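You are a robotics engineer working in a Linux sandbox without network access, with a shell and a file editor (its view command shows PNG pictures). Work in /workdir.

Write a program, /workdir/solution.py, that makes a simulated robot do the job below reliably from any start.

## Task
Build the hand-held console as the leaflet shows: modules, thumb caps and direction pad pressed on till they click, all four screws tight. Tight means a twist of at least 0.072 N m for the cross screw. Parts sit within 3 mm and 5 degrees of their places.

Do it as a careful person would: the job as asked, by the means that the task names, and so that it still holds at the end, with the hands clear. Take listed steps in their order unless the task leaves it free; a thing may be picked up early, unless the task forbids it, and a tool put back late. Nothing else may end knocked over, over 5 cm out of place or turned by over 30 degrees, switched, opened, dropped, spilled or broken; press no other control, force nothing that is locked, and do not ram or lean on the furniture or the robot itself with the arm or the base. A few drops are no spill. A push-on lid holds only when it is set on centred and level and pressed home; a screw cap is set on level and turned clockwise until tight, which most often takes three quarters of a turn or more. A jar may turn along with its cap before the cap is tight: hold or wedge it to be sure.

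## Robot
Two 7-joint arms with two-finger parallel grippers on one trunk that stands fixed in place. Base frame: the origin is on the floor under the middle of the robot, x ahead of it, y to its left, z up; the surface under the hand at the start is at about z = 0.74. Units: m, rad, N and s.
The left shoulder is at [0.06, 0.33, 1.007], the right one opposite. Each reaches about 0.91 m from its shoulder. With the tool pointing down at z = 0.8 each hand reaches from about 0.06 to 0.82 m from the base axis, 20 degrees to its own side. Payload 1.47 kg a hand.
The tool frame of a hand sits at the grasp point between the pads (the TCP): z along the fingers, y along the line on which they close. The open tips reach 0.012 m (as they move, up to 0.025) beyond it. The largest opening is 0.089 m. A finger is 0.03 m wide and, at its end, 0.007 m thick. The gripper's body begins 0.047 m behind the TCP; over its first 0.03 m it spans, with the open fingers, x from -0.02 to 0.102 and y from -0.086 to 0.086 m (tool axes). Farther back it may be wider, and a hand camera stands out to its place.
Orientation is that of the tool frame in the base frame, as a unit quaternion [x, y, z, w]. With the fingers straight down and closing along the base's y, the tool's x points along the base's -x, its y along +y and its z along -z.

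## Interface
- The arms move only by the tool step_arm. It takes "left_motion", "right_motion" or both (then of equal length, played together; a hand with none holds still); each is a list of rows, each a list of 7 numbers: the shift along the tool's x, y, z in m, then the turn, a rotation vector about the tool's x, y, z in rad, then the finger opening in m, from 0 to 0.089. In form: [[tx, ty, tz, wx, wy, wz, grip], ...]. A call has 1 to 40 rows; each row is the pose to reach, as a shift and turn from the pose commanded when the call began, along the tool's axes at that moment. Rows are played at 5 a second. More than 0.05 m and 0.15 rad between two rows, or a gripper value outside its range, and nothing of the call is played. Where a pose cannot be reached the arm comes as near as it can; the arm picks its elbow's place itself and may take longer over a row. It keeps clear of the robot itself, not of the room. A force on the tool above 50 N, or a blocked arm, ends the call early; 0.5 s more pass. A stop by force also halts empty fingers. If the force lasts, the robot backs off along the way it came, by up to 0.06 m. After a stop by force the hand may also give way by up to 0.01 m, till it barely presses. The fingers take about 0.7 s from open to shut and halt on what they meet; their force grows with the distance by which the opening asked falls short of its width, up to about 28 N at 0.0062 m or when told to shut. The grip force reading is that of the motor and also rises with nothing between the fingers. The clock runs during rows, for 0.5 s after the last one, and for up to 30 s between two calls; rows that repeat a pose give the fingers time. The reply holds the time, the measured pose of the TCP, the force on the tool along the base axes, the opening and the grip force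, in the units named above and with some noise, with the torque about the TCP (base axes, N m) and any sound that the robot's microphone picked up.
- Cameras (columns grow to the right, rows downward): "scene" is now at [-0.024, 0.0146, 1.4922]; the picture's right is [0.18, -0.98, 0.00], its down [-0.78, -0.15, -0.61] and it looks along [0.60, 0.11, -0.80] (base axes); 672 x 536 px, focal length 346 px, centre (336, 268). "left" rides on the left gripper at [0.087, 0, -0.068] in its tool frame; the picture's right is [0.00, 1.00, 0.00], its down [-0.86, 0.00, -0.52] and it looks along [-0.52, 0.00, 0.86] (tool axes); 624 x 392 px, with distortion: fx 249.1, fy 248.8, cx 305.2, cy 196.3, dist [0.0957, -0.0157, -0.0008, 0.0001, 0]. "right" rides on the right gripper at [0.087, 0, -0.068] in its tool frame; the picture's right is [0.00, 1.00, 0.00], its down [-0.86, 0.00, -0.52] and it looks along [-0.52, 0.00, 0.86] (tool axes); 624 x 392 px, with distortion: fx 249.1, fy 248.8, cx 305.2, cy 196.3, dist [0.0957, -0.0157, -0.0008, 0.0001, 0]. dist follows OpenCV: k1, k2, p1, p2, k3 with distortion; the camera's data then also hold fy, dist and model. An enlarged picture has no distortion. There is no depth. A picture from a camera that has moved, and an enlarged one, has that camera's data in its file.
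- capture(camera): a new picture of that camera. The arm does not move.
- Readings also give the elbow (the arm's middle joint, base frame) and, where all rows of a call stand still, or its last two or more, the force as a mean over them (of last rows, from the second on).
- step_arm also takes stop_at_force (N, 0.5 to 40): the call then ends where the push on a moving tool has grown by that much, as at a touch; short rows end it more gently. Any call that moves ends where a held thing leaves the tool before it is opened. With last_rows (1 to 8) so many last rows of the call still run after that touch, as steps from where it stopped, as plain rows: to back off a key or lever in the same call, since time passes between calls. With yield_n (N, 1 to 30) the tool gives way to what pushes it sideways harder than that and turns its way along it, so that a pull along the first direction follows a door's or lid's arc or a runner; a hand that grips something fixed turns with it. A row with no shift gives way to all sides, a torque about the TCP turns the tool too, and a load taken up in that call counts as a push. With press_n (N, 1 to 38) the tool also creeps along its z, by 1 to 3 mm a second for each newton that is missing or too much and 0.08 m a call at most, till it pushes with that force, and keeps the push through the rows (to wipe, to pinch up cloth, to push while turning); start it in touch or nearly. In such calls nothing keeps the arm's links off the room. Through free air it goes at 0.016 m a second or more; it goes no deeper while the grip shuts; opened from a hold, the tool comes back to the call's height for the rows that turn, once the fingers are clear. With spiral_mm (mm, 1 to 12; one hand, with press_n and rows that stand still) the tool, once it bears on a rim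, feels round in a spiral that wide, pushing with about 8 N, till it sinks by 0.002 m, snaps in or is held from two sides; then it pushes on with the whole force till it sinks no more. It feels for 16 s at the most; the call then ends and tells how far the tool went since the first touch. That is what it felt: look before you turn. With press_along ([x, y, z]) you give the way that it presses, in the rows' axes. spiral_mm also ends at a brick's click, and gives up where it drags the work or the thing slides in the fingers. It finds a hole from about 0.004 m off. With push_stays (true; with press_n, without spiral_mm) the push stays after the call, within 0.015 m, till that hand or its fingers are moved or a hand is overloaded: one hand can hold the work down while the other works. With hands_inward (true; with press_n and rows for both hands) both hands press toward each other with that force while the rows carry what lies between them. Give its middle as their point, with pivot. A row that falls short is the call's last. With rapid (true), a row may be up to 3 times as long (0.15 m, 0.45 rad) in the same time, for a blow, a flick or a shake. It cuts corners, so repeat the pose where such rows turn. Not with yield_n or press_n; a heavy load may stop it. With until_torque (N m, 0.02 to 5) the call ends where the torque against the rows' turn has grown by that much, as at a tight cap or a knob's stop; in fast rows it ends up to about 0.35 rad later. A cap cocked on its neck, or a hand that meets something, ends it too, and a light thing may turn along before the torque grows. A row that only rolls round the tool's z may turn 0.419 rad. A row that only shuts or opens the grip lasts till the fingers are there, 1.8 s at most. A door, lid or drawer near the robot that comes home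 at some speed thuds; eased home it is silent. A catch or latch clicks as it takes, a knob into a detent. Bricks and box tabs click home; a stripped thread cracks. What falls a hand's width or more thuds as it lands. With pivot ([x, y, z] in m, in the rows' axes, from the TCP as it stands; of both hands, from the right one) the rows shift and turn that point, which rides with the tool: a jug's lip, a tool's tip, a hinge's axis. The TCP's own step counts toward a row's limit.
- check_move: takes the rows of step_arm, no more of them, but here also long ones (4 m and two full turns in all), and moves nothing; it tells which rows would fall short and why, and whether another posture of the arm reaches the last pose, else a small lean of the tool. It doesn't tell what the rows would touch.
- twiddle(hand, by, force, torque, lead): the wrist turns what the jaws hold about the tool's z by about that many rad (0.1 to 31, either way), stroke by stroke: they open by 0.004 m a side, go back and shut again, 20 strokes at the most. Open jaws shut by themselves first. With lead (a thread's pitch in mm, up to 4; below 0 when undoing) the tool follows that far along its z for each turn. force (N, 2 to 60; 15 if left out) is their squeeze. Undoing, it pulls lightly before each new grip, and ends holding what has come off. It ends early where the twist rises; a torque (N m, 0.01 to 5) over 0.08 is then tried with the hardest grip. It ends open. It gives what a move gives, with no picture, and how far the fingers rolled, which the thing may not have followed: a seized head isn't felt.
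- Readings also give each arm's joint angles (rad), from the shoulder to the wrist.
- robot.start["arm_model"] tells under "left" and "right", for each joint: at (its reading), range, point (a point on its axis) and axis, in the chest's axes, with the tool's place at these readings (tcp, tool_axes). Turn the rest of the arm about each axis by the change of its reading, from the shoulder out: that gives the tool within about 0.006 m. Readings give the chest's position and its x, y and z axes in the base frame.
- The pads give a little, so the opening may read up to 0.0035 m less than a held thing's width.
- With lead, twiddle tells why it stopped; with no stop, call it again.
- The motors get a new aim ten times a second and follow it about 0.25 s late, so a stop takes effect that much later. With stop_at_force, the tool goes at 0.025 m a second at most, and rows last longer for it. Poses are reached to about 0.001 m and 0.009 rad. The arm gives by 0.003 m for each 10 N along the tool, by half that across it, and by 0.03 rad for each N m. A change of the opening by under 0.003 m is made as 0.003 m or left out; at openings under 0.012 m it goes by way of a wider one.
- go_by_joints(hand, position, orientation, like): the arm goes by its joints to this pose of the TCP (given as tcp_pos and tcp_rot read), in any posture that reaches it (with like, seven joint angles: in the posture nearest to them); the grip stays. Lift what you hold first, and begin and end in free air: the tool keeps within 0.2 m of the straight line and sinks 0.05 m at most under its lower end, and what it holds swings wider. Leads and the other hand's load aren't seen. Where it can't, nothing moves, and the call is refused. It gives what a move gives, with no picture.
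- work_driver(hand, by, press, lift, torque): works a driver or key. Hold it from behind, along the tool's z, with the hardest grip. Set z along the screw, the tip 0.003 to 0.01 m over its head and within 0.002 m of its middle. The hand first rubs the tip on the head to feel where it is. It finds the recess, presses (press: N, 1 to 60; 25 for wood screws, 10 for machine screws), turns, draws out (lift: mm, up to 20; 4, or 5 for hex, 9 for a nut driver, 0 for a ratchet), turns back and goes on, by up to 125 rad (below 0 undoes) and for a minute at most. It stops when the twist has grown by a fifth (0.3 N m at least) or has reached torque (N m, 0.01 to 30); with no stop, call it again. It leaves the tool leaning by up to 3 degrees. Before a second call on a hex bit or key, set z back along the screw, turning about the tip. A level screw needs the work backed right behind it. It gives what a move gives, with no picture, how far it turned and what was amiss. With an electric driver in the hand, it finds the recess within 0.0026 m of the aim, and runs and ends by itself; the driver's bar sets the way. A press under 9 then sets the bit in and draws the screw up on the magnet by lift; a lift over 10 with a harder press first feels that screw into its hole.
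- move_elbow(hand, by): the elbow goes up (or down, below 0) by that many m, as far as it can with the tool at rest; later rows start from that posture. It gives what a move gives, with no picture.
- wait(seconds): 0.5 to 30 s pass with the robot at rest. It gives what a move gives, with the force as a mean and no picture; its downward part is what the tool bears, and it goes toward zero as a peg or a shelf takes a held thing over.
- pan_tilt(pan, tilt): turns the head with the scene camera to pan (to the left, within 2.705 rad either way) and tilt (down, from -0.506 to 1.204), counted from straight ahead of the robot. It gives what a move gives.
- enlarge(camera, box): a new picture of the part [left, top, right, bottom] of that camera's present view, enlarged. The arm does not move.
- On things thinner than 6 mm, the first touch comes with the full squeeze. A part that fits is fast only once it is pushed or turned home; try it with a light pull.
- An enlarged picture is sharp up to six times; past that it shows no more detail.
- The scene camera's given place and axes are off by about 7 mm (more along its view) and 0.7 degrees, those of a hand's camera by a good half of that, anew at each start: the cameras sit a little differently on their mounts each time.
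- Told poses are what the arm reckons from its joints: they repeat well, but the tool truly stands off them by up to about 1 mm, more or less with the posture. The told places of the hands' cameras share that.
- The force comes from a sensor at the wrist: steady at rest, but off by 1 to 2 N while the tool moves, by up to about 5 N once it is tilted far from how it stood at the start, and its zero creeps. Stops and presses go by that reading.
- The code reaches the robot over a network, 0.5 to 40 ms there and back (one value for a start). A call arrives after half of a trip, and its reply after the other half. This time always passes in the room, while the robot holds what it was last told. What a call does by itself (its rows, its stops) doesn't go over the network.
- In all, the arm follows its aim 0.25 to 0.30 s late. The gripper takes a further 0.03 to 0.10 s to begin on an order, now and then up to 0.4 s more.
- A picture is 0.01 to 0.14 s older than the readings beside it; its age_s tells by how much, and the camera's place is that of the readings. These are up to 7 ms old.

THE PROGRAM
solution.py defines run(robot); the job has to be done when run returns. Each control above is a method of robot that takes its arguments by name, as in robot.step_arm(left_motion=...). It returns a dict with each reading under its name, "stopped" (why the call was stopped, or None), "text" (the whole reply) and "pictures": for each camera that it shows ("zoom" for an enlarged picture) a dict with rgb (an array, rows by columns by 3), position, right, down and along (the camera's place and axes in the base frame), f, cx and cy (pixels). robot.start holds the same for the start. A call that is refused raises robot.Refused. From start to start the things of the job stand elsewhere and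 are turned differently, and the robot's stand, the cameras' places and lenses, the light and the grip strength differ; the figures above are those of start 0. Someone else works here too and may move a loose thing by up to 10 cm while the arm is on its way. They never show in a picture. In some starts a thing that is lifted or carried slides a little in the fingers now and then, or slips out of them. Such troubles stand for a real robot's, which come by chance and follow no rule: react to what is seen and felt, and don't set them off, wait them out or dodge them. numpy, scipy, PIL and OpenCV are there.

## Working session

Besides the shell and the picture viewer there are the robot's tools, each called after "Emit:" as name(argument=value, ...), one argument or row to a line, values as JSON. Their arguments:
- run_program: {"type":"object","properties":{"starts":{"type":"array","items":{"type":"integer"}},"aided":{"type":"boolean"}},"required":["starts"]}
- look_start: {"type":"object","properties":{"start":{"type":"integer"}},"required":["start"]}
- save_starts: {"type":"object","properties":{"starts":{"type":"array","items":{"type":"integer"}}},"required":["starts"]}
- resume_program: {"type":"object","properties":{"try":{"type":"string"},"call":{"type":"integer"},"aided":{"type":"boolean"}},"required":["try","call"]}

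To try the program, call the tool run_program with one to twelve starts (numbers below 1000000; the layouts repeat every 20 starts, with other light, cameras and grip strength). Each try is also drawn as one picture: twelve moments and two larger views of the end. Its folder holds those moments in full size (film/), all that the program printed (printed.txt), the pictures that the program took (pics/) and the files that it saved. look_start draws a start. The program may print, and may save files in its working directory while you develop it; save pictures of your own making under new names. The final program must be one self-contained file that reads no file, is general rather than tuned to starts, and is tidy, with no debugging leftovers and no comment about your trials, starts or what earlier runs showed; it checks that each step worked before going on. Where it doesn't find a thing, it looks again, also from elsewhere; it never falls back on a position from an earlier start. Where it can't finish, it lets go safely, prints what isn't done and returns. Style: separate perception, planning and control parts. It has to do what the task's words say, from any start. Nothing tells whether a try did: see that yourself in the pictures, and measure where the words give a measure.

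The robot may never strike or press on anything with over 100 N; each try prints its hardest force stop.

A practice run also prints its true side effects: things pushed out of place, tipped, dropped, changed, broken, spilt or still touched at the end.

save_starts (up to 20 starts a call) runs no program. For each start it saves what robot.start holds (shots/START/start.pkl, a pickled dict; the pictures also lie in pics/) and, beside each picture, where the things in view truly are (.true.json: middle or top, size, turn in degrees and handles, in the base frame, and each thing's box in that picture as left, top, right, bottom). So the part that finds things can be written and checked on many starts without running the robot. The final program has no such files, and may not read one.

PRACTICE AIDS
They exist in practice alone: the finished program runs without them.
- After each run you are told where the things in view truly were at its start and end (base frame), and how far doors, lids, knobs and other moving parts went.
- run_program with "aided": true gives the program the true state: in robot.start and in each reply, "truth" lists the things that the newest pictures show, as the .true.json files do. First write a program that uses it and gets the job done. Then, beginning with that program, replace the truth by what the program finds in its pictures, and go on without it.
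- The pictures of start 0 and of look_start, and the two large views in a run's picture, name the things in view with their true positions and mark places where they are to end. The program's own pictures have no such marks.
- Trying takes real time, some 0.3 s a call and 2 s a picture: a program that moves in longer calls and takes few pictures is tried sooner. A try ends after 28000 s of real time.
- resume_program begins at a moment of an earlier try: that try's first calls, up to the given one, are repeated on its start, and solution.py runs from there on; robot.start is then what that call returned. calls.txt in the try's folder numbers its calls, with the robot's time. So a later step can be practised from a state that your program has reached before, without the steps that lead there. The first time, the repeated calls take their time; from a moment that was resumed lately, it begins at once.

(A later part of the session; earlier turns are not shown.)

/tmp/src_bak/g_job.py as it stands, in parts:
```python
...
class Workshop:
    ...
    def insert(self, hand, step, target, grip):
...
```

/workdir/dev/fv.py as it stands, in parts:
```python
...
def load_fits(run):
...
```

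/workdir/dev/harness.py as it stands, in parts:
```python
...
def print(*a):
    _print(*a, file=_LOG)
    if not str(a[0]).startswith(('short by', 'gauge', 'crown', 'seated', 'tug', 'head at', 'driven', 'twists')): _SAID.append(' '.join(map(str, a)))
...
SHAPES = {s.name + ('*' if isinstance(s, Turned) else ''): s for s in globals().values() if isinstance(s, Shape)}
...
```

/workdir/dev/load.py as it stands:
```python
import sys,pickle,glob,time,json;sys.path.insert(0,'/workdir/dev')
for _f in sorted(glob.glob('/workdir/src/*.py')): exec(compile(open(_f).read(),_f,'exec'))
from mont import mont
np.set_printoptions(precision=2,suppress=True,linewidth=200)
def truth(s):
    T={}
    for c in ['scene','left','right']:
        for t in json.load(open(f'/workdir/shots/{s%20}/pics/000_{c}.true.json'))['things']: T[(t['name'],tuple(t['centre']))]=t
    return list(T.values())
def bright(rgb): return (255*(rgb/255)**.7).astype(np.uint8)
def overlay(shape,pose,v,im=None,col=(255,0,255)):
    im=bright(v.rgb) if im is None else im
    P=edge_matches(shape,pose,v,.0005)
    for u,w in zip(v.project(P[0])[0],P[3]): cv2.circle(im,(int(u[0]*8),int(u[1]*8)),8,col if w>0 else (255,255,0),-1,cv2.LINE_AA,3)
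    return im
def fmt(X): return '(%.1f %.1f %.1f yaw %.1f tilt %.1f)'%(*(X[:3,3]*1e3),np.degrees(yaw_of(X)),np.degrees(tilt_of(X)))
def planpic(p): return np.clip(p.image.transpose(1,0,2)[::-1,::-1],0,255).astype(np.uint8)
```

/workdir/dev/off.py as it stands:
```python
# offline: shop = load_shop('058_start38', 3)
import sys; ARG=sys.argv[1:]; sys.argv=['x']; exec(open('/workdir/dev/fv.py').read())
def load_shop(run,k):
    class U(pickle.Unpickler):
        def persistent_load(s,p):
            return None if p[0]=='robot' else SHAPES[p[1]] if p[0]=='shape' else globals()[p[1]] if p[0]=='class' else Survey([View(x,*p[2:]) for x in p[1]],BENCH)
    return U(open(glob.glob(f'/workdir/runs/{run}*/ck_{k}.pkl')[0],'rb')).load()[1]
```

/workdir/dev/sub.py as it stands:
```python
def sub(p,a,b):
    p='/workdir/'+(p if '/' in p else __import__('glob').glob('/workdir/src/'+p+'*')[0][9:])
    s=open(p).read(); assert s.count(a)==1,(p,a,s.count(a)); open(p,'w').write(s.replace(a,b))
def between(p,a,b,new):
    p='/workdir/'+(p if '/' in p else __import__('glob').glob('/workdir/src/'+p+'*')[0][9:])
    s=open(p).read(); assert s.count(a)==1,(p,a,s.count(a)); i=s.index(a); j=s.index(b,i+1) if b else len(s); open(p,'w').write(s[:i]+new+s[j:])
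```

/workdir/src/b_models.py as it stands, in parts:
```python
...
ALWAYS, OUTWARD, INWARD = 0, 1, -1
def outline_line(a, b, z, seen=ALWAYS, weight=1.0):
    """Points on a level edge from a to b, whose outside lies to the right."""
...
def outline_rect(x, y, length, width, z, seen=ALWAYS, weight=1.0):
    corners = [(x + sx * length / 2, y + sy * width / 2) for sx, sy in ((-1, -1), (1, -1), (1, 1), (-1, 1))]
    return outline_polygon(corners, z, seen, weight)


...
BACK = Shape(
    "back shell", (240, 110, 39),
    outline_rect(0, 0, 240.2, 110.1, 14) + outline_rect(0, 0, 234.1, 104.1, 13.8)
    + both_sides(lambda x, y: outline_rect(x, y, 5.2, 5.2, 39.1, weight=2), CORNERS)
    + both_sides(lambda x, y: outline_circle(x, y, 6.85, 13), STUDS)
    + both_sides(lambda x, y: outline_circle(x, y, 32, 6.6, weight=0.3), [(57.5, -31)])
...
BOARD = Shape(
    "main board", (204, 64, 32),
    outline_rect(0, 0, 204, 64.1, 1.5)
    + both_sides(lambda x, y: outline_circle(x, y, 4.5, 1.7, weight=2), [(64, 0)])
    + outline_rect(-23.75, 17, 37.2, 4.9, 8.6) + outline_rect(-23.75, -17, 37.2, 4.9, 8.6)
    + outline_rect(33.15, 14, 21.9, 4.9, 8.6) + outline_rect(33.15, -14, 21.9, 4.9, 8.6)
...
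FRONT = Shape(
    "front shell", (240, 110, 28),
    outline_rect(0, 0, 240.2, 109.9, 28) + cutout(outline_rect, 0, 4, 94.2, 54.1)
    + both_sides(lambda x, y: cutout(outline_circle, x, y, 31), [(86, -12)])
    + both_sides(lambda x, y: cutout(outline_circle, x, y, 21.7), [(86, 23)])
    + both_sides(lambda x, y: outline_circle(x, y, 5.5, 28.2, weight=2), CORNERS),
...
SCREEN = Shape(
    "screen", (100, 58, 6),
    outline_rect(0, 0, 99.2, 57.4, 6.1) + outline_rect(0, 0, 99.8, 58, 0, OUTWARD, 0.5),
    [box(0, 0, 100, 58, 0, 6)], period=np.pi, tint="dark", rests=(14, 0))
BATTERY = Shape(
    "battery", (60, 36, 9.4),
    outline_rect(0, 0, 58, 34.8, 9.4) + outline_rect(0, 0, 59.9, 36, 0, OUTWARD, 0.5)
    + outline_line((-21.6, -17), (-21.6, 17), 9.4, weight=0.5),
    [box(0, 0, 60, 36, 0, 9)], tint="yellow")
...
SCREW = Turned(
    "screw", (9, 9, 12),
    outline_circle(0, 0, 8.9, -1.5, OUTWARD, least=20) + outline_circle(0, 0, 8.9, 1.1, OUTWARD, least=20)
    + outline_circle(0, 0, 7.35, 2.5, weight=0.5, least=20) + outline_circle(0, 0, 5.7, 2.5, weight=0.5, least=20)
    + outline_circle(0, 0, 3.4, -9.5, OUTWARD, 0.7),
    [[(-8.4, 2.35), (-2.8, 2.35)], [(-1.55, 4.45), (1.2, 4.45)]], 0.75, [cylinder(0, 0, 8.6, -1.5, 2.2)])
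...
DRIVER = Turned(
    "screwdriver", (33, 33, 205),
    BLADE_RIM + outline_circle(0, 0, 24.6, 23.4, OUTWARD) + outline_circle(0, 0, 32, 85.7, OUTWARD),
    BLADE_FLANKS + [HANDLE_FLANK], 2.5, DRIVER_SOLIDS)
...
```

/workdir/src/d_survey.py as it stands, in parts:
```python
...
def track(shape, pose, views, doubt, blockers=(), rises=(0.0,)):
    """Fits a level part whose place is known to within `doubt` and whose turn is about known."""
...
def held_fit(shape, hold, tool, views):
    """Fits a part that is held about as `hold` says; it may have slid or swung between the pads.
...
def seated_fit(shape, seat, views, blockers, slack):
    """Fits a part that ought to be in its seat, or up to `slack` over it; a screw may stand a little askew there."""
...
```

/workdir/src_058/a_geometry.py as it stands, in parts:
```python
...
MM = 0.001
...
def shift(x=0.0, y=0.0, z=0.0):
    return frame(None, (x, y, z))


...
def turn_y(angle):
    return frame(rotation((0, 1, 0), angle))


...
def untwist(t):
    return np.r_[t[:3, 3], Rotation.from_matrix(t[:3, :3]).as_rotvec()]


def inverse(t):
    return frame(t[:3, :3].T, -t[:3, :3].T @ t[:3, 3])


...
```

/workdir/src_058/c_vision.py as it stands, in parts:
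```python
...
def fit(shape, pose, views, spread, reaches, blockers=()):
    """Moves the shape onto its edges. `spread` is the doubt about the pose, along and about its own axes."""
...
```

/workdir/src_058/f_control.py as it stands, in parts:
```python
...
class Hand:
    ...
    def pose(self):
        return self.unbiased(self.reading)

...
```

```bash
cd /workdir && python3 - <<'E'
import sys; sys.path.insert(0,'dev')
from sub import *
between('d_','def held_fit(','    if shape is SCREW:\n        sight','''def held_fit(shape, hold, tool, views):
    """Fits a part that is held about as `hold` says; it may have slid or swung between the pads.

    A screw is too small to show how far off it is, so it is taken to lie as deep in the fingers as before.
    """
    def best_of(held, moves, depth, lean):
        spread = [0.002, 0.002, depth, lean, lean, 1e-4 if shape.period == 0 else 0.05]
        reaches = np.array([4] * large + [2.5, 1.5, 0.8, 0.5, 0.3]) * MM
        return max((fit(shape, tool @ move @ held, views, spread, reaches) for move in moves), key=lambda r: r.quality)
    shape, own = shape.body, shape.own
    large = shape.radius > 0.05 and shape is not DRIVER
    pads = shift(z=0.02)
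    nudges = [shift(x * MM, y * MM) for x, y in ((0, 0), (1.2, 0), (-1.2, 0), (0, 0.8), (0, -0.8))]
    swings = [turn_y(pitch) for pitch in (0, 0.1, -0.1, 0.2, -0.2)]
    swings += [turn(angle) for turn in (turn_x, turn_y) for angle in (0.045, -0.045) if large]
    slides = [shift(x * MM, 0, z * MM) @ pads @ swing @ inverse(pads)
              for x in (0, 3, -3, 6, -6) for z in (0, 3) for swing in swings]
    held = hold @ own
    best = best_of(held, nudges, 0.4 * MM, 0.03)
    while best.quality < (0.85 if large else 0.72):
        result = best_of(held, slides, (3 if large else 1.5) * MM, 0.06)
        if result.quality < best.quality + 0.08:
            break
        best, held = result, inverse(tool) @ result.pose
''')
E
cat > /tmp/t3.py <<'E'
exec(open('/workdir/dev/off.py').read())
for run in ARG:
  F,views=load_fits(run)
  for e in F:
    if e[0]!='held_fit': continue
    sh=SHAPES[e[1]]; V=views(e); tool=V[0].covers[0][1]; hold=e[3]
    b,own=sh.body,sh.own
    q0=fit(b,e[2]@own,V,[1e-5]*6,np.array([.3])*MM).quality
    t=time.time(); r=held_fit(sh,hold,tool,V); t=time.time()-t
    m0=untwist(inverse(tool)@e[2]@inverse(hold))*1e3
    m1=untwist(inverse(tool)@r.pose@inverse(hold))*1e3
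    if np.linalg.norm((m1-m0)*[1,1,1,.03,.03,.03])>.6 or r.quality<.6 or t>5: print(run[4:],sh.name[:9],V[0].n,'q%.2f'%q0,m0.round(1),'| q%.2f'%r.quality,m1.round(1),'%.1fs'%t)
E
(python3 /tmp/t3.py 058_start39 058_start36 058_start47 058_start49 058_start20 058_start33 > /tmp/o1 2>&1 &  python3 /tmp/t3.py 058_start21 058_start22 058_start34 058_start35 058_start37 058_start38 >/tmp/o2 2>&1; wait); cat /tmp/o1 /tmp/o2 | sed 's/  */ /g'
```

```text
start39 back shel 59 q0.77 [ 0.2 -0.7 0.5 -25.3 -1. -1.4] | q0.70 [ 1.2 -1. -1.9 -46.1 -1.6 -1.8] 3.4s
start39 front she 468 q0.62 [ 2.3 0.3 -0.8 -26.5 -15.1 -6.6] | q0.95 [ 0.1 -0.5 3.4 -24.8 -3.7 -1.8] 2.1s
start39 front she 475 q0.82 [ 0.3 -0.2 -1.2 -41.7 -11.1 -14.3] | q0.96 [-2.2 -0.8 4. -0.7 13. 5.6] 2.1s
start39 front she 491 q0.77 [-0.1 0.1 0.6 6.8 -2. -0. ] | q0.94 [-2.3 -0.6 5.3 42.2 21.2 19.3] 2.1s
start39 front she 498 q0.79 [-0.2 -0.3 0.2 -2.4 -1.4 3.5] | q0.96 [-2.3 -0.8 4.7 33.1 21. 20.7] 2.1s
start47 battery 244 q0.56 [ -0.7 2.1 1.4 58. 221.5 50.7] | q0.74 [ -4.3 0.8 6.7 28.3 317.4 26.5] 0.8s
start47 screw 869 q0.74 [ -0. 0.9 0.7 13.5 -60.8 47.2] | q0.82 [ -4.7 0.1 -1.8 -5.6 191.3 -12.2] 0.3s
start47 screwdriv 1226 q0.55 [-0.6 0.6 -1.1 -1.4 34.8 -9.7] | q0.55 [-0.6 0.6 -1.1 -1.4 34.8 -9.7] 0.9s
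start21 screw 536 q0.64 [ -0. -0.1 0. -3.3 -0. -10.3] | q0.75 [ -3.8 -0.3 -1.9 -8.6 183.9 -18. ] 0.3s
start21 thumb cap 1129 q0.85 [ 5. -0.2 -1.1 -9.8 -111.1 -0.4] | q0.89 [ 4.9 0.1 -0.6 -1. -127. 0.8] 0.2s
start34 screw 567 q0.70 [ 0.2 0.1 0.1 2.9 -11.9 8.8] | q0.96 [ -4. -0. -2. -1.9 216.5 -4. ] 0.3s
```

```bash
cd /workdir && python3 - <<'E'
import sys; sys.path.insert(0,'dev')
from sub import *
between('d_','    def best_of(held','    if shape is SCREW:\n        sight','''    def best_of(held, moves, depth, lean, reach):
        spread = [0.002, 0.002, depth, lean, lean, 1e-4 if shape.period == 0 else 0.05]
        reaches = [r * MM for r in (4, 2.5, 1.5, 0.8, 0.5, 0.3) if r <= reach]
        return max((fit(shape, tool @ move @ held, views, spread, reaches) for move in moves), key=lambda r: r.quality)
    shape, own = shape.body, shape.own
    large = shape in (BACK, BOARD, SCREEN, FRONT)
    enough, gain, depth, reach = (0.85, 0.02, 3 * MM, 4) if large else (0.72, 0.08, 1.5 * MM, 2.5)
    pads = shift(z=0.02)
    nudges = [shift(x * MM, y * MM) for x, y in ((0, 0), (1.2, 0), (-1.2, 0), (0, 0.8), (0, -0.8))]
    swings = [turn_y(pitch) for pitch in (0, 0.1, -0.1)]
    swings += [turn(angle) for turn in (turn_x, turn_y) for angle in (0.045, -0.045) if large]
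    slides = [shift(x * MM, 0, z * MM) @ pads @ swing @ inverse(pads)
              for x in (0, 3, -3, 6, -6) for z in (0, 3) for swing in swings]
    held = hold @ own
    best = best_of(held, nudges, 0.4 * MM, 0.03, 2.5)
    while best.quality < enough:
        result = best_of(held, slides, depth, 0.06, reach)
        if result.quality < best.quality + gain:
            break
        best, held = result, inverse(tool) @ result.pose
''')
E
(python3 /tmp/t3.py 058_start39 058_start36 058_start47 058_start49 058_start20 058_start33 > /tmp/o1 2>&1 &  python3 /tmp/t3.py 058_start21 058_start22 058_start34 058_start35 058_start37 058_start38 >/tmp/o2 2>&1; wait); cat /tmp/o1 /tmp/o2 | sed 's/  */ /g'; ./ln 058_start34 240 300 170 | grep -v go_b | cut -c1-150
```

```text
start39 front she 468 q0.62 [ 2.3 0.3 -0.8 -26.5 -15.1 -6.6] | q0.95 [ 0.1 -0.5 3.4 -24.8 -3.7 -1.8] 1.6s
start39 front she 475 q0.82 [ 0.3 -0.2 -1.2 -41.7 -11.1 -14.3] | q0.96 [-2.2 -0.8 4. -0.7 13. 5.6] 1.6s
start39 front she 491 q0.77 [-0.1 0.1 0.6 6.8 -2. -0. ] | q0.94 [-2.3 -0.6 5.3 42.2 21.2 19.3] 1.7s
start39 front she 498 q0.79 [-0.2 -0.3 0.2 -2.4 -1.4 3.5] | q0.96 [-2.3 -0.8 4.7 33.1 21. 20.7] 1.7s
start36 back shel 65 q0.70 [ 1. -0.3 -1. -25.1 2.5 -4. ] | q0.76 [ 0.3 -0.3 0.4 -14.1 1.1 -3. ] 4.8s
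start47 battery 244 q0.56 [ -0.7 2.1 1.4 58. 221.5 50.7] | q0.56 [ -0.7 2.1 1.4 58. 221.5 50.7] 0.5s
start47 screwdriv 1226 q0.55 [-0.6 0.6 -1.1 -1.4 34.8 -9.7] | q0.55 [-0.6 0.6 -1.1 -1.4 34.8 -9.7] 0.6s
start33 back shel 61 q0.72 [ 0.8 -0.7 -1.5 -39.7 -2.3 -0.1] | q0.80 [ 0. -0.5 0.4 -22.3 -0.6 0.8] 6.1s
 #210 t258 step l 2x[0 48.] p [342.8 -236.3 817.7] F [0. 0.5 -0.1] M [-60. 0. 20.] w48.0 g0 
 track battery [211, 212] (331.3 -285.1 739.8 yaw 74.7 tilt 0.2) q0.97 s121 moved [0.63 -0.83 0.78 0.37 3.03 1.21]
 #213 t260 step l 1x[0.01 0.03 -10.83 0. 0. 0. 48.] p [342.6 -237.2 829.4] F [0.3 0.5 0.2] M [-70. 50. 0.] w48.0 g0 
 #214 t261 step l 2x[49.8 -0.7 0.28 3.46 1.75 2.56 48.] p [330.2 -285.7 829.1] F [0.3 -0.2 -0.7] M [20. 40. 0.] w48.0 g0 
 #215 t263 step l 5x[-0.28 0.06 43.49 -0.97 -0. 0.11 48.] sf5 p [330.4 -285.1 785.8] F [0.4 0.5 -0.2] M [-70. 60. 0.] w48.0 g0 
 settle_fit battery [211, 212, 216, 217] (331.3 -285.2 740.1 yaw 74.6 tilt 0.4) q0.99 s328 moved [-0.03 -0.04 0.29 -0.76 3.41 -0.65]
 settle_fit battery [216, 217] (331.3 -285.0 740.0 yaw 74.6 tilt 0.2) q1.00 s207 moved [0.15 -0.02 -0.15 0.78 -2.09 -0.21]
 #218 t266 step l 12x[-0.05 0.2 17.07 0.19 2.59 0.62 48.] sf3.5 p [330.5 -284.8 768.8] F [0.4 0.6 -0.3] M [-90. 80. 0.] w48.0 g0 
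 #219 t268 step l 5x[0 28.] p [330.6 -284.9 769.] F [0.3 1.1 1.7] M [-90. 80. 10.] w36.0 g28 
 #220 t269 step l 4x[0.04 -0.01 -6. 0. 0. 0. 28.] sf8 p [330.4 -285.2 775.1] F [0.7 0.6 -0.8] M [-80. 110. 10.] w36.0 g27 
 #221 t271 step l 5x[0.38 -0.09 -60.47 0. 0. 0. 28.] p [329.6 -284.8 834.6] F [0.6 0.8 -0.7] M [-110. 90. 10.] w36.0 g27 
> offer left battery (0.0 7.0 3.0 yaw -0.0) [329s]
 held_fit battery [223, 224] (349.5 -30.9 806.2 yaw -90.2 tilt 0.2) q0.93 s193 moved [-0.18 -0.06 0.5 -0.86 -4.65 -3.21]
 track back shell [225, 226] (343.1 30.4 740.0 yaw -90.1) q0.84 s180 moved [-0.66 0.66 0.71 0.66 0.48 1.81]
 #227 t277 step l 3x[61.2 0.59 -0.11 -0.12 3.32 0.36 28.] p [348.6 30.7 834.6] F [0.2 0.7 -0.8] M [-100. 30. 10.] w36.0 g27 
 #228 t280 step l 6x[-0.33 0.4 53.77 -0.51 -1.06 -0.45 28.] sf5 p [348.7 30.7 781.3] F [0. 1. -0.4] M [-130. 10. 0.] w36.0 g27 
 held_fit battery [229, 230] (349.7 30.1 752.2 yaw -90.3 tilt 0.2) q0.95 s198 moved [-0.03 0.06 -0.02 2.75 -0.3 1.5]
 settle_fit back shell [225, 226, 231, 232] (343.1 30.4 740.1 yaw -90.2 tilt 0.3) q0.82 s291 moved [0.03 0.04 0.11 3.51 1.84 -0.74]
> lower left battery (350.1 30.3 772.2 yaw 89.8 tilt 179.6) [341s]
 #233 t281 step l 2x[0 28.] p [348.8 30.7 781.5] F [0.1 1. -0.4] M [-140. 30. 10.] w36.0 g28 
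 #234 t282 step l 2x[0.3 -0.03 2.62 -5.44 1.87 -1.08 28.] sf6 p [349.5 31.1 778.8] F [0.3 0.5 -0.4] M [-70. 40. 0.] w36.0 g27 
 #235 t285 step l 14x[-0.06 -0.03 8.13 0. 0. 0. 28.] sf3.0 p [349.7 31.1 772.4] F [0.2 0.8 0.2] M [-140. 30. 10.] w36.0 g28 STOP13
 #236 t286 step l 2x[0 28.] p [349.7 31.1 772.4] F [0.2 0.7 0.2] M [-120. 50. 0.] w36.0 g27 
short by 0.23
 #237 t287 step l 2x[0 42.5] p [349.6 31.2 772.4] F [-0.2 0.5 0.1] M [-70. -20. 0.] w42.0 g0 
 #238 t289 step l 5x[0. 0. -12. 0. 0. 0. 42.5] p [349.5 30.1 784.6] F [0.5 0.3 -0.5] M [-40. 60. 0.] w42.0 g0 
 #239 t290 step l 4x[0.34 0.21 -45.28 0. 0. 0. 42.5] p [349.2 31.1 829.3] F [0.9 0.7 0.2] M [-90. 140. 10.] w42.0 g0 
 #240 t291 step l 1x[0.46 -0.2 -14.68 0. 0. -0.94 89.] p [348.9 31.1 844.2] F [0.8 0.2 0.] M [-20. 130. 0.] w88.8 g0 
 #243 t292 step l 3x[-70.05 0.16 -0.33 -0.82 -0.67 0.92 89.] p [349.7 -39.3 844.4] F [0.6 0.3 -0.1] M [-50. 80. 10.] w88.8 g0 
 track back shell [241, 242, 244, 245] (342.8 30.2 739.9 yaw -90.2 tilt 0.1) q0.84 s255 moved [0.16 -0.28 -0.17 1.34 0.39 -0.77]
 seated_fit battery [241, 242, 244, 245] (350.4 29.7 745.5 yaw -90.4 tilt 4.6) q0.83 s260 moved [0.5 0.54 2.6 0.73 -80.95 -2.45]
seated battery [0.5 0.54 2.6 0.73 -80.95 -2.45] 0.83
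setback: the battery does not sit in its place
> take_stock [350s]
> clear_hands [350s]
 #246 t294 step l 2x[0 89.] p [349.5 -38.8 844.3] F [0.4 0.7 -0.3] M [-90. 70. 0.] w88.8 g0 
 #247 t295 step l 5x[0. 0. -12. 0. 0. 0. 89.] p [349.4 -38.6 856.4] F [0.3 0.6 -0.3] M [-80. 40. 0.] w88.8 g0 
> look_over_bench [351s]
 #252 t302 pan_ r [-1.2 -0.34 0. 2.28 0. 1.2 0.] {'pan': 0.1, 'tilt': 0.88} p [199.3 -679.2 1001.5] F [0.4 -0.8 0.3] M [140. 60. 0.] w88.4 g0 
 head [1.97 2.83 -3.18 -7.83 4.62 -4.38] 4
> find_console [361s]
 track back shell [264, 265, 266] (342.2 30.3 739.7 yaw -90.3 tilt 0.1) q0.87 s368 moved [-2.59 4.4 -0.23 -0.19 1.32 -1.21]
> install battery [368s]
> recheck_seat battery [368s]
 #268 t315 step r 1x[5.17 0.18 -14. 0.56 1.85 -0.26 89.] p [294. 19.3 837.2] F [0.7 -0.7 0.] M [110. 100. 60.] w88.4 g0 
 #271 t317 step r 3x[-65.74 -0.3 -10.22 -1.7 -1.23 0.18 89.] p [230. 7.7 823.1] F [0.9 -0.5 -0.2] M [80. 110. 30.] w88.4 g0 
 track back shell [269, 270, 272, 273] (342.2 30.1 740.0 yaw -90.3 tilt 0.6) q0.77 s236 moved [0.18 -0.02 0.32 10.17 -0.55 -0.91]
 seated_fit battery [269, 270, 272, 273] (348.8 29.9 745.4 yaw -90.3 tilt 0.5) q0.83 s300 moved [0.24 -0.39 2.37 -6.8 -7.2 1.25]
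```

```bash
cd /workdir && python3 dev/fv.py 058_start34 241 242 244 245 269 272; ./ln 058_start34 300 345 170 | grep -v "^ #" | cut -c1-170;  for d in runs/058_*; do ./sm $(basename $d) | grep "T 3 " | cut -d' ' -f3- | cut -c1-100; done
```

```text
 seated_fit battery [269, 270, 272, 273] (348.8 29.9 745.4 yaw -90.3 tilt 0.5) q0.83 s300 moved [0.24 -0.39 2.37 -6.8 -7.2 1.25]
seated battery [0.24 -0.39 2.37 -6.8 -7.2 1.25] 0.83
 track back shell [275, 276, 278, 279] (342.4 30.1 739.6 yaw -90.3 tilt 0.4) q0.80 s235 moved [0.04 0.15 -0.44 6.22 -0.82 0.33]
 seated_fit battery [275, 276, 278, 279] (350.0 30.5 741.7 yaw -90.2 tilt 0.5) q0.91 s330 moved [-0.45 0.66 -0.86 -3.69 8.96 2.25]
seated battery [-0.45 0.66 -0.86 -3.69 8.96 2.25] 0.91
CHECKPOINT 3 call 279
TASK 4 fit the main board
> install main board [384s]
> bring main board [384s]
> fetch main board [384s]
> find main board [384s]
> find_on_bench main board [384s]
> candidates main board [384s]
> inspect main board (706.0 48.1 751.1 yaw -83.8 tilt 0.6) [390s]
 recognise main board [281, 282] (703.8 49.3 753.5 yaw -83.8 tilt 0.6) q0.76 s680 rating 0.76 moved 
 best_turn main board [283, 284] (703.3 48.8 753.5 yaw -83.8 tilt 0.1) q0.91 s817 rating 0.91 moved [0.44 -0.51 0. -10.01 0.43 0.01]
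> to_seat way 0.56 right w29 slant 0.00 to (346.3 30.1 752.6 yaw -90.3 tilt 0.4)
> pick main board way 0.56 right w29 slant 0.00 to (346.3 30.1 752.6 yaw -90.3 tilt 0.4) [401s]
 track main board [287, 288] (703.4 48.8 753.5 yaw -83.8) q0.96 s517 moved [-0.02 0.07 0.05 0.09 -0.12 0.01]
 settle_fit main board [287, 288, 291, 292] (703.4 48.8 753.5 yaw -83.8 tilt 0.1) q0.95 s987 moved [0.01 -0.02 0.02 0.95 -0.03 0.25]
 settle_fit main board [291, 292] (703.3 48.8 753.5 yaw -83.8 tilt 0.1) q0.96 s483 moved [-0.02 -0.08 -0.08 0.03 0.31 -0.07]
> offer right main board (0.0 4.0 13.0 yaw 0.0) [411s]
 held_fit main board [299, 300] (285.3 30.4 805.4 yaw -90.2 tilt 0.5) q0.90 s437 moved [0.09 0.02 -0.17 -2.62 -2.01 -2.85]
 track back shell [301, 302] (342.2 30.2 739.3 yaw -90.3 tilt 0.2) q0.80 s138 moved [-0.13 -0.21 -0.24 -0.34 2.81 -0.72]
 held_fit main board [305, 306] (346.2 29.5 764.4 yaw -90.4 tilt 0.5) q0.94 s454 moved [-0.25 0.05 0.28 2.05 2.67 1.35]
 settle_fit back shell [301, 302, 307, 308] (342.5 30.1 739.7 yaw -90.3 tilt 0.1) q0.85 s329 moved [0.18 0.38 0.4 1.21 -2. 0.18]
> lower right main board (329.9 -55.9 792.4 yaw -0.5 tilt 179.8) [423s]
battery;sb 0.17;seat 0. 0.62 0.08 0.8;ck 231
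battery;sb 2.15;sb 2.05;237:tug 0.4;sb 1.29;seat 0.43 0.73 0.27 0.86;ck 214
battery;sb -0.28;seat 0.6 0.92 0.79 0.94;ck 236
battery;sb 0.23;seat 0.5 0.54 2.6 0.83;278:!the battery does not sit in its place;seat 0.24 -0.39 2.
battery;sb 1.54;seat 0.08 0.36 0.7 0.88;ck 232
battery;265:!the battery slipped out of the fingers;sb 0.49;seat 0.71 0.92 -0.11 0.87;ck 284
battery;sb 0.32;seat 0.07 0.75 0.66 0.81;ck 241
battery;sb 0.35;seat 0.69 0.28 1.95 0.81;ck 232
battery;sb -0.05;seat 0.68 0.66 0.13 0.93;ck 228
battery;sb 0.59;seat 0.43 0.95 1.85 0.87;ck 295
battery;sb 0.36;seat 0.52 0.4 1.47 0.73;ck 260
```

View /workdir/pics/m.png

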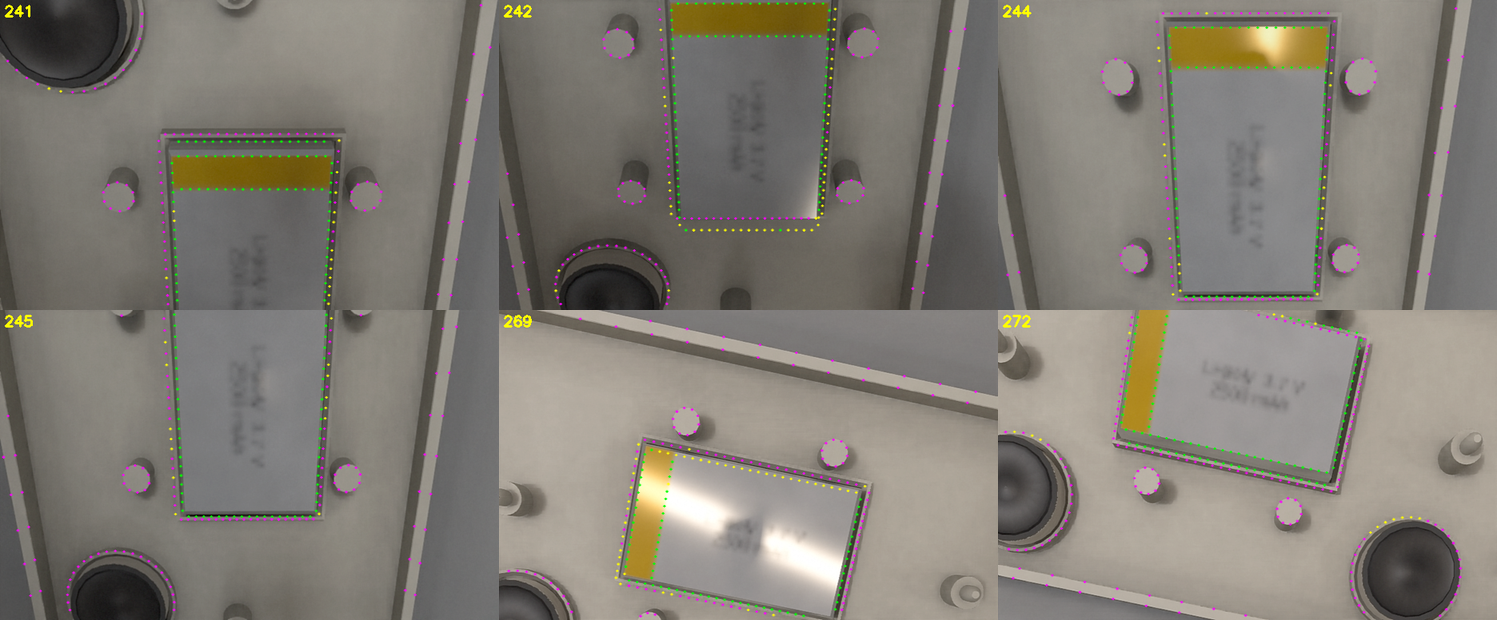

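```bash
cd /workdir && python3 - <<'E'
import sys; sys.path.insert(0,'dev')
from sub import *
sub('b_','''    outline_rect(0, 0, 58, 34.8, 9.4) + outline_rect(0, 0, 59.9, 36, 0, OUTWARD, 0.5)
    + outline_line((-21.6, -17), (-21.6, 17), 9.4, weight=0.5),''','''    outline_rect(0, 0, 58, 34.8, 9.4) + outline_line((-21.6, -17), (-21.6, 17), 9.4, weight=0.5),''')
E
cat > /tmp/t4.py <<'E'
exec(open('/workdir/dev/off.py').read())
for run in ARG:
  F,views=load_fits(run); out=[]
  for e in F:
    if e[1]!='battery' or e[0] not in ('held_fit','seated_fit','track'): continue
    V=views(e); tool=V[0].covers[0][1]
    q0=fit(BATTERY,e[2],V,[1e-5]*6,np.array([.3])*MM).quality
    if e[0]=='held_fit': r=held_fit(BATTERY,e[3],tool,V)
    elif e[0]=='track': r=track(BATTERY,e[3],V,.006)
    else: r=seated_fit(BATTERY,e[3],V,[(BACK.solids,e[3]@shift(0,-.007,-.003))],.002)
    ref=e[3] if e[0]=='seated_fit' else e[2]
    out.append('%s q%.2f %s'%(e[0][:4],r.quality,(untwist(inverse(ref)@r.pose)*1e3).round(1)))
  print(run[4:],' | '.join(out))
E
(python3 /tmp/t4.py 058_start39 058_start36 058_start47 058_start49 058_start33 > /tmp/o1 2>&1 &  python3 /tmp/t4.py 058_start21 058_start22 058_start34 058_start35 058_start37 058_start38 >/tmp/o2 2>&1; wait); cat /tmp/o1 /tmp/o2 | sed 's/  */ /g'
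```

```text
start39 trac q0.99 [0. 0. 0. 0. 0. 0.] | held q0.91 [-0. -0. -0. 0.3 0.1 0.1] | held q0.89 [-0. -0.1 -0. 3. -0.1 -0.2] | seat q0.94 [ 0.7 0.6 0.1 2.1 -7.2 1.4]
start36 trac q1.00 [0. 0. 0. 0. 0. 0.] | trac q1.00 [0. 0. 0. 0. 0. 0.] | held q0.89 [ 0. 0.1 -0. -0.9 0. -0.1] | held q0.87 [ 0. -0. 0. -0. -0.2 -0.3] | seat q0.93 [ 0.7 0.9 -0.1 7.1 -9.1 -6.5]
start47 trac q1.00 [0. 0. 0. 0. 0. 0.] | held q0.63 [ -0.9 3.2 -3.6 -138. -62.4 63.4] | trac q0.99 [0. 0. 0. 0. 0. 0.] | held q0.98 [-0. -0. -0. -0.1 0.1 -0.3] | held q0.96 [-0. -0. -0. -0. 0.1 -0. ] | seat q0.86 [ 0.4 0.9 1.9 -26.4 8.5 1.6]
start49 trac q1.00 [0. 0. 0. 0. 0. 0.] | held q0.93 [-0. 0. -0. -0.1 0.1 -0. ] | held q0.89 [-0. -0. -0. -0.9 0.2 0.9] | seat q0.73 [ 0.5 0.4 1.5 -8.8 -16.1 -3.5]
start33 trac q1.00 [0. 0. 0. 0. 0. 0.] | held q0.86 [ 0. -0.1 -0. 2.1 -0.3 -0.1] | held q0.83 [ 0. -0. -0. 1. -0. 0.2] | seat q0.95 [ 0.6 0.9 0.8 6.2 -11. -0.2]
start21 trac q1.00 [0. 0. 0. 0. 0. 0.] | held q0.98 [ 0. -0. -0. 0. -0.1 0.3] | held q0.94 [-0. -0. -0. 0.5 0.2 0.2] | seat q0.83 [ 0.2 0.7 0.4 -4.4 -5.2 0.5]
start22 trac q1.00 [0. 0. 0. 0. 0. 0.] | held q0.99 [ 0. -0. -0. -0. -0.1 -0.1] | held q0.98 [ 0. -0. -0. -0.1 0.2 0.3] | held q0.99 [ 0. -0. -0. 0.1 0.1 0.2] | held q0.98 [-0. -0. -0. 0.1 -0.1 0.4] | seat q0.90 [ 0.4 0.7 0.2 1.1 -6.2 -0.2]
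start34 trac q0.97 [0. 0. 0. 0. 0. 0.] | held q0.94 [ 0.1 0. -0.1 0.5 -0.6 0. ] | held q0.94 [ 0.1 0. -0.1 0.3 -0.5 -0.1] | seat q0.82 [ 0.5 0.5 2.7 -1.7 -84. -2.6] | seat q0.82 [ 0.2 -0.4 2.4 -7.2 -9. 1.7] | seat q0.91 [-0.5 0.7 -0.9 -3.2 9.3 2.2]
start35 trac q1.00 [0. 0. 0. 0. 0. 0.] | held q0.89 [ 0. 0. -0. -0.2 0.3 -0.3] | held q0.89 [ 0. 0.1 -0. -1. 0.4 -0.9] | seat q0.87 [ 0.1 0.3 0.7 -1.3 -1.2 3.7]
start37 trac q1.00 [0. 0. 0. 0. 0. 0.] | held q0.91 [ 0.1 -0. -0.1 -0.1 -0.6 -0.5] | held q0.92 [ 0.1 -0. -0.1 -0.1 -0.6 -0.3] | seat q0.83 [ 0.1 0.7 0.7 2.1 -14. -1.6]
start38 trac q1.00 [0. 0. 0. 0. 0. 0.] | held q0.92 [-0. -0. 0. 0. -0.1 0.1] | held q0.95 [-0. 0. -0. -0. 0.1 -0.2] | seat q0.81 [ 0.7 0. 1.6 -1.4 6.8 -2.2]
```

```bash
cd /workdir && cp src_058/b_models.py /tmp/b_old.py && python3 - <<'E'
import sys; sys.path.insert(0,'dev')
from sub import *
sub('b_','''    outline_rect(0, 0, 58, 34.8, 9.4) + outline_line((-21.6, -17), (-21.6, 17), 9.4, weight=0.5),''','''    outline_rect(0, 0, 58, 34.8, 9.4) + outline_rect(0, 0, 59.9, 36, 0, OUTWARD, 0.5)
    + outline_line((-21.6, -17), (-21.6, 17), 9.4, weight=0.5),''')
E
cat > /tmp/t4.py <<'E'
exec(open('/workdir/dev/off.py').read())
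for run in ARG:
  F,views=load_fits(run); out=[]
  for e in F:
    if e[1]!='battery' or e[0] not in ('seated_fit',): continue
    V=views(e); B=[(BACK.solids,e[3]@shift(0,-.007,-.003))]
    for sp,R in (([.003,.003,.001,.03,.03,.05],[2,1.2,.7,.4]),([.003,.003,.0001,.002,.002,.05],[2,1.2,.7,.4]),([.003,.003,.001,.03,.03,.05],[1,.7,.4])):
      o=[]
      for st in (shift(),shift(z=1.5*MM),shift(.0007,.0007)):
        r=fit(BATTERY,e[3]@st,V,sp,np.array(R)*MM,B); m=untwist(inverse(e[3])@r.pose)*1e3
        o.append('q%.2f z%.1f t%.0f'%(r.quality,m[2],np.hypot(m[3],m[4])))
      out.append(', '.join(o))
    print(run[4:],' | '.join(out)); out=[]
E
python3 /tmp/t4.py 058_start34 058_start47 058_start49 058_start38 058_start33
```

```text
start34 q0.77 z1.3 t32, q0.78 z2.8 t85, q0.77 z1.2 t32 | q0.69 z0.1 t1, q0.79 z1.5 t1, q0.70 z0.1 t1 | q0.76 z1.2 t31, q0.80 z2.7 t83, q0.80 z2.5 t78
start34 q0.83 z2.4 t10, q0.83 z2.4 t9, q0.75 z1.4 t25 | q0.79 z-0.2 t0, q0.71 z1.7 t0, q0.79 z-0.2 t0 | q0.79 z1.6 t40, q0.83 z2.4 t9, q0.75 z1.4 t25
start34 q0.66 z1.5 t40, q0.73 z2.0 t9, q0.72 z2.0 t11 | q0.92 z-0.2 t2, q0.69 z1.6 t1, q0.93 z-0.2 t1 | q0.66 z1.6 t39, q0.70 z2.0 t14, q0.69 z1.9 t15
start47 q0.87 z1.9 t27, q0.86 z1.9 t28, q0.86 z1.9 t26 | q0.93 z-0.1 t0, q0.86 z1.6 t1, q0.93 z-0.1 t0 | q0.92 z-0.2 t3, q0.79 z2.4 t34, q0.94 z-0.1 t6
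start49 q0.73 z1.5 t18, q0.73 z1.5 t18, q0.73 z1.5 t18 | q0.67 z-0.0 t0, q0.78 z1.6 t0, q0.73 z-0.0 t0 | q0.73 z1.5 t18, q0.63 z1.2 t42, q0.60 z0.7 t24
start38 q0.80 z1.9 t23, q0.81 z2.0 t26, q0.81 z1.9 t24 | q0.83 z-0.0 t0, q0.82 z1.6 t0, q0.84 z-0.0 t0 | q0.81 z1.6 t11, q0.81 z1.9 t26, q0.72 z0.7 t22
start33 q0.94 z0.8 t14, q0.92 z0.9 t15, q0.94 z0.8 t14 | q0.88 z0.1 t0, q0.83 z1.4 t0, q0.88 z0.1 t0 | q0.66 z-0.2 t25, q0.72 z2.4 t51, q0.94 z0.8 t14
```

```bash
cd /workdir
./mk m1 && python3 -c "import ast;ast.parse(open('solution.py').read())"
```

```text
(no output)
```

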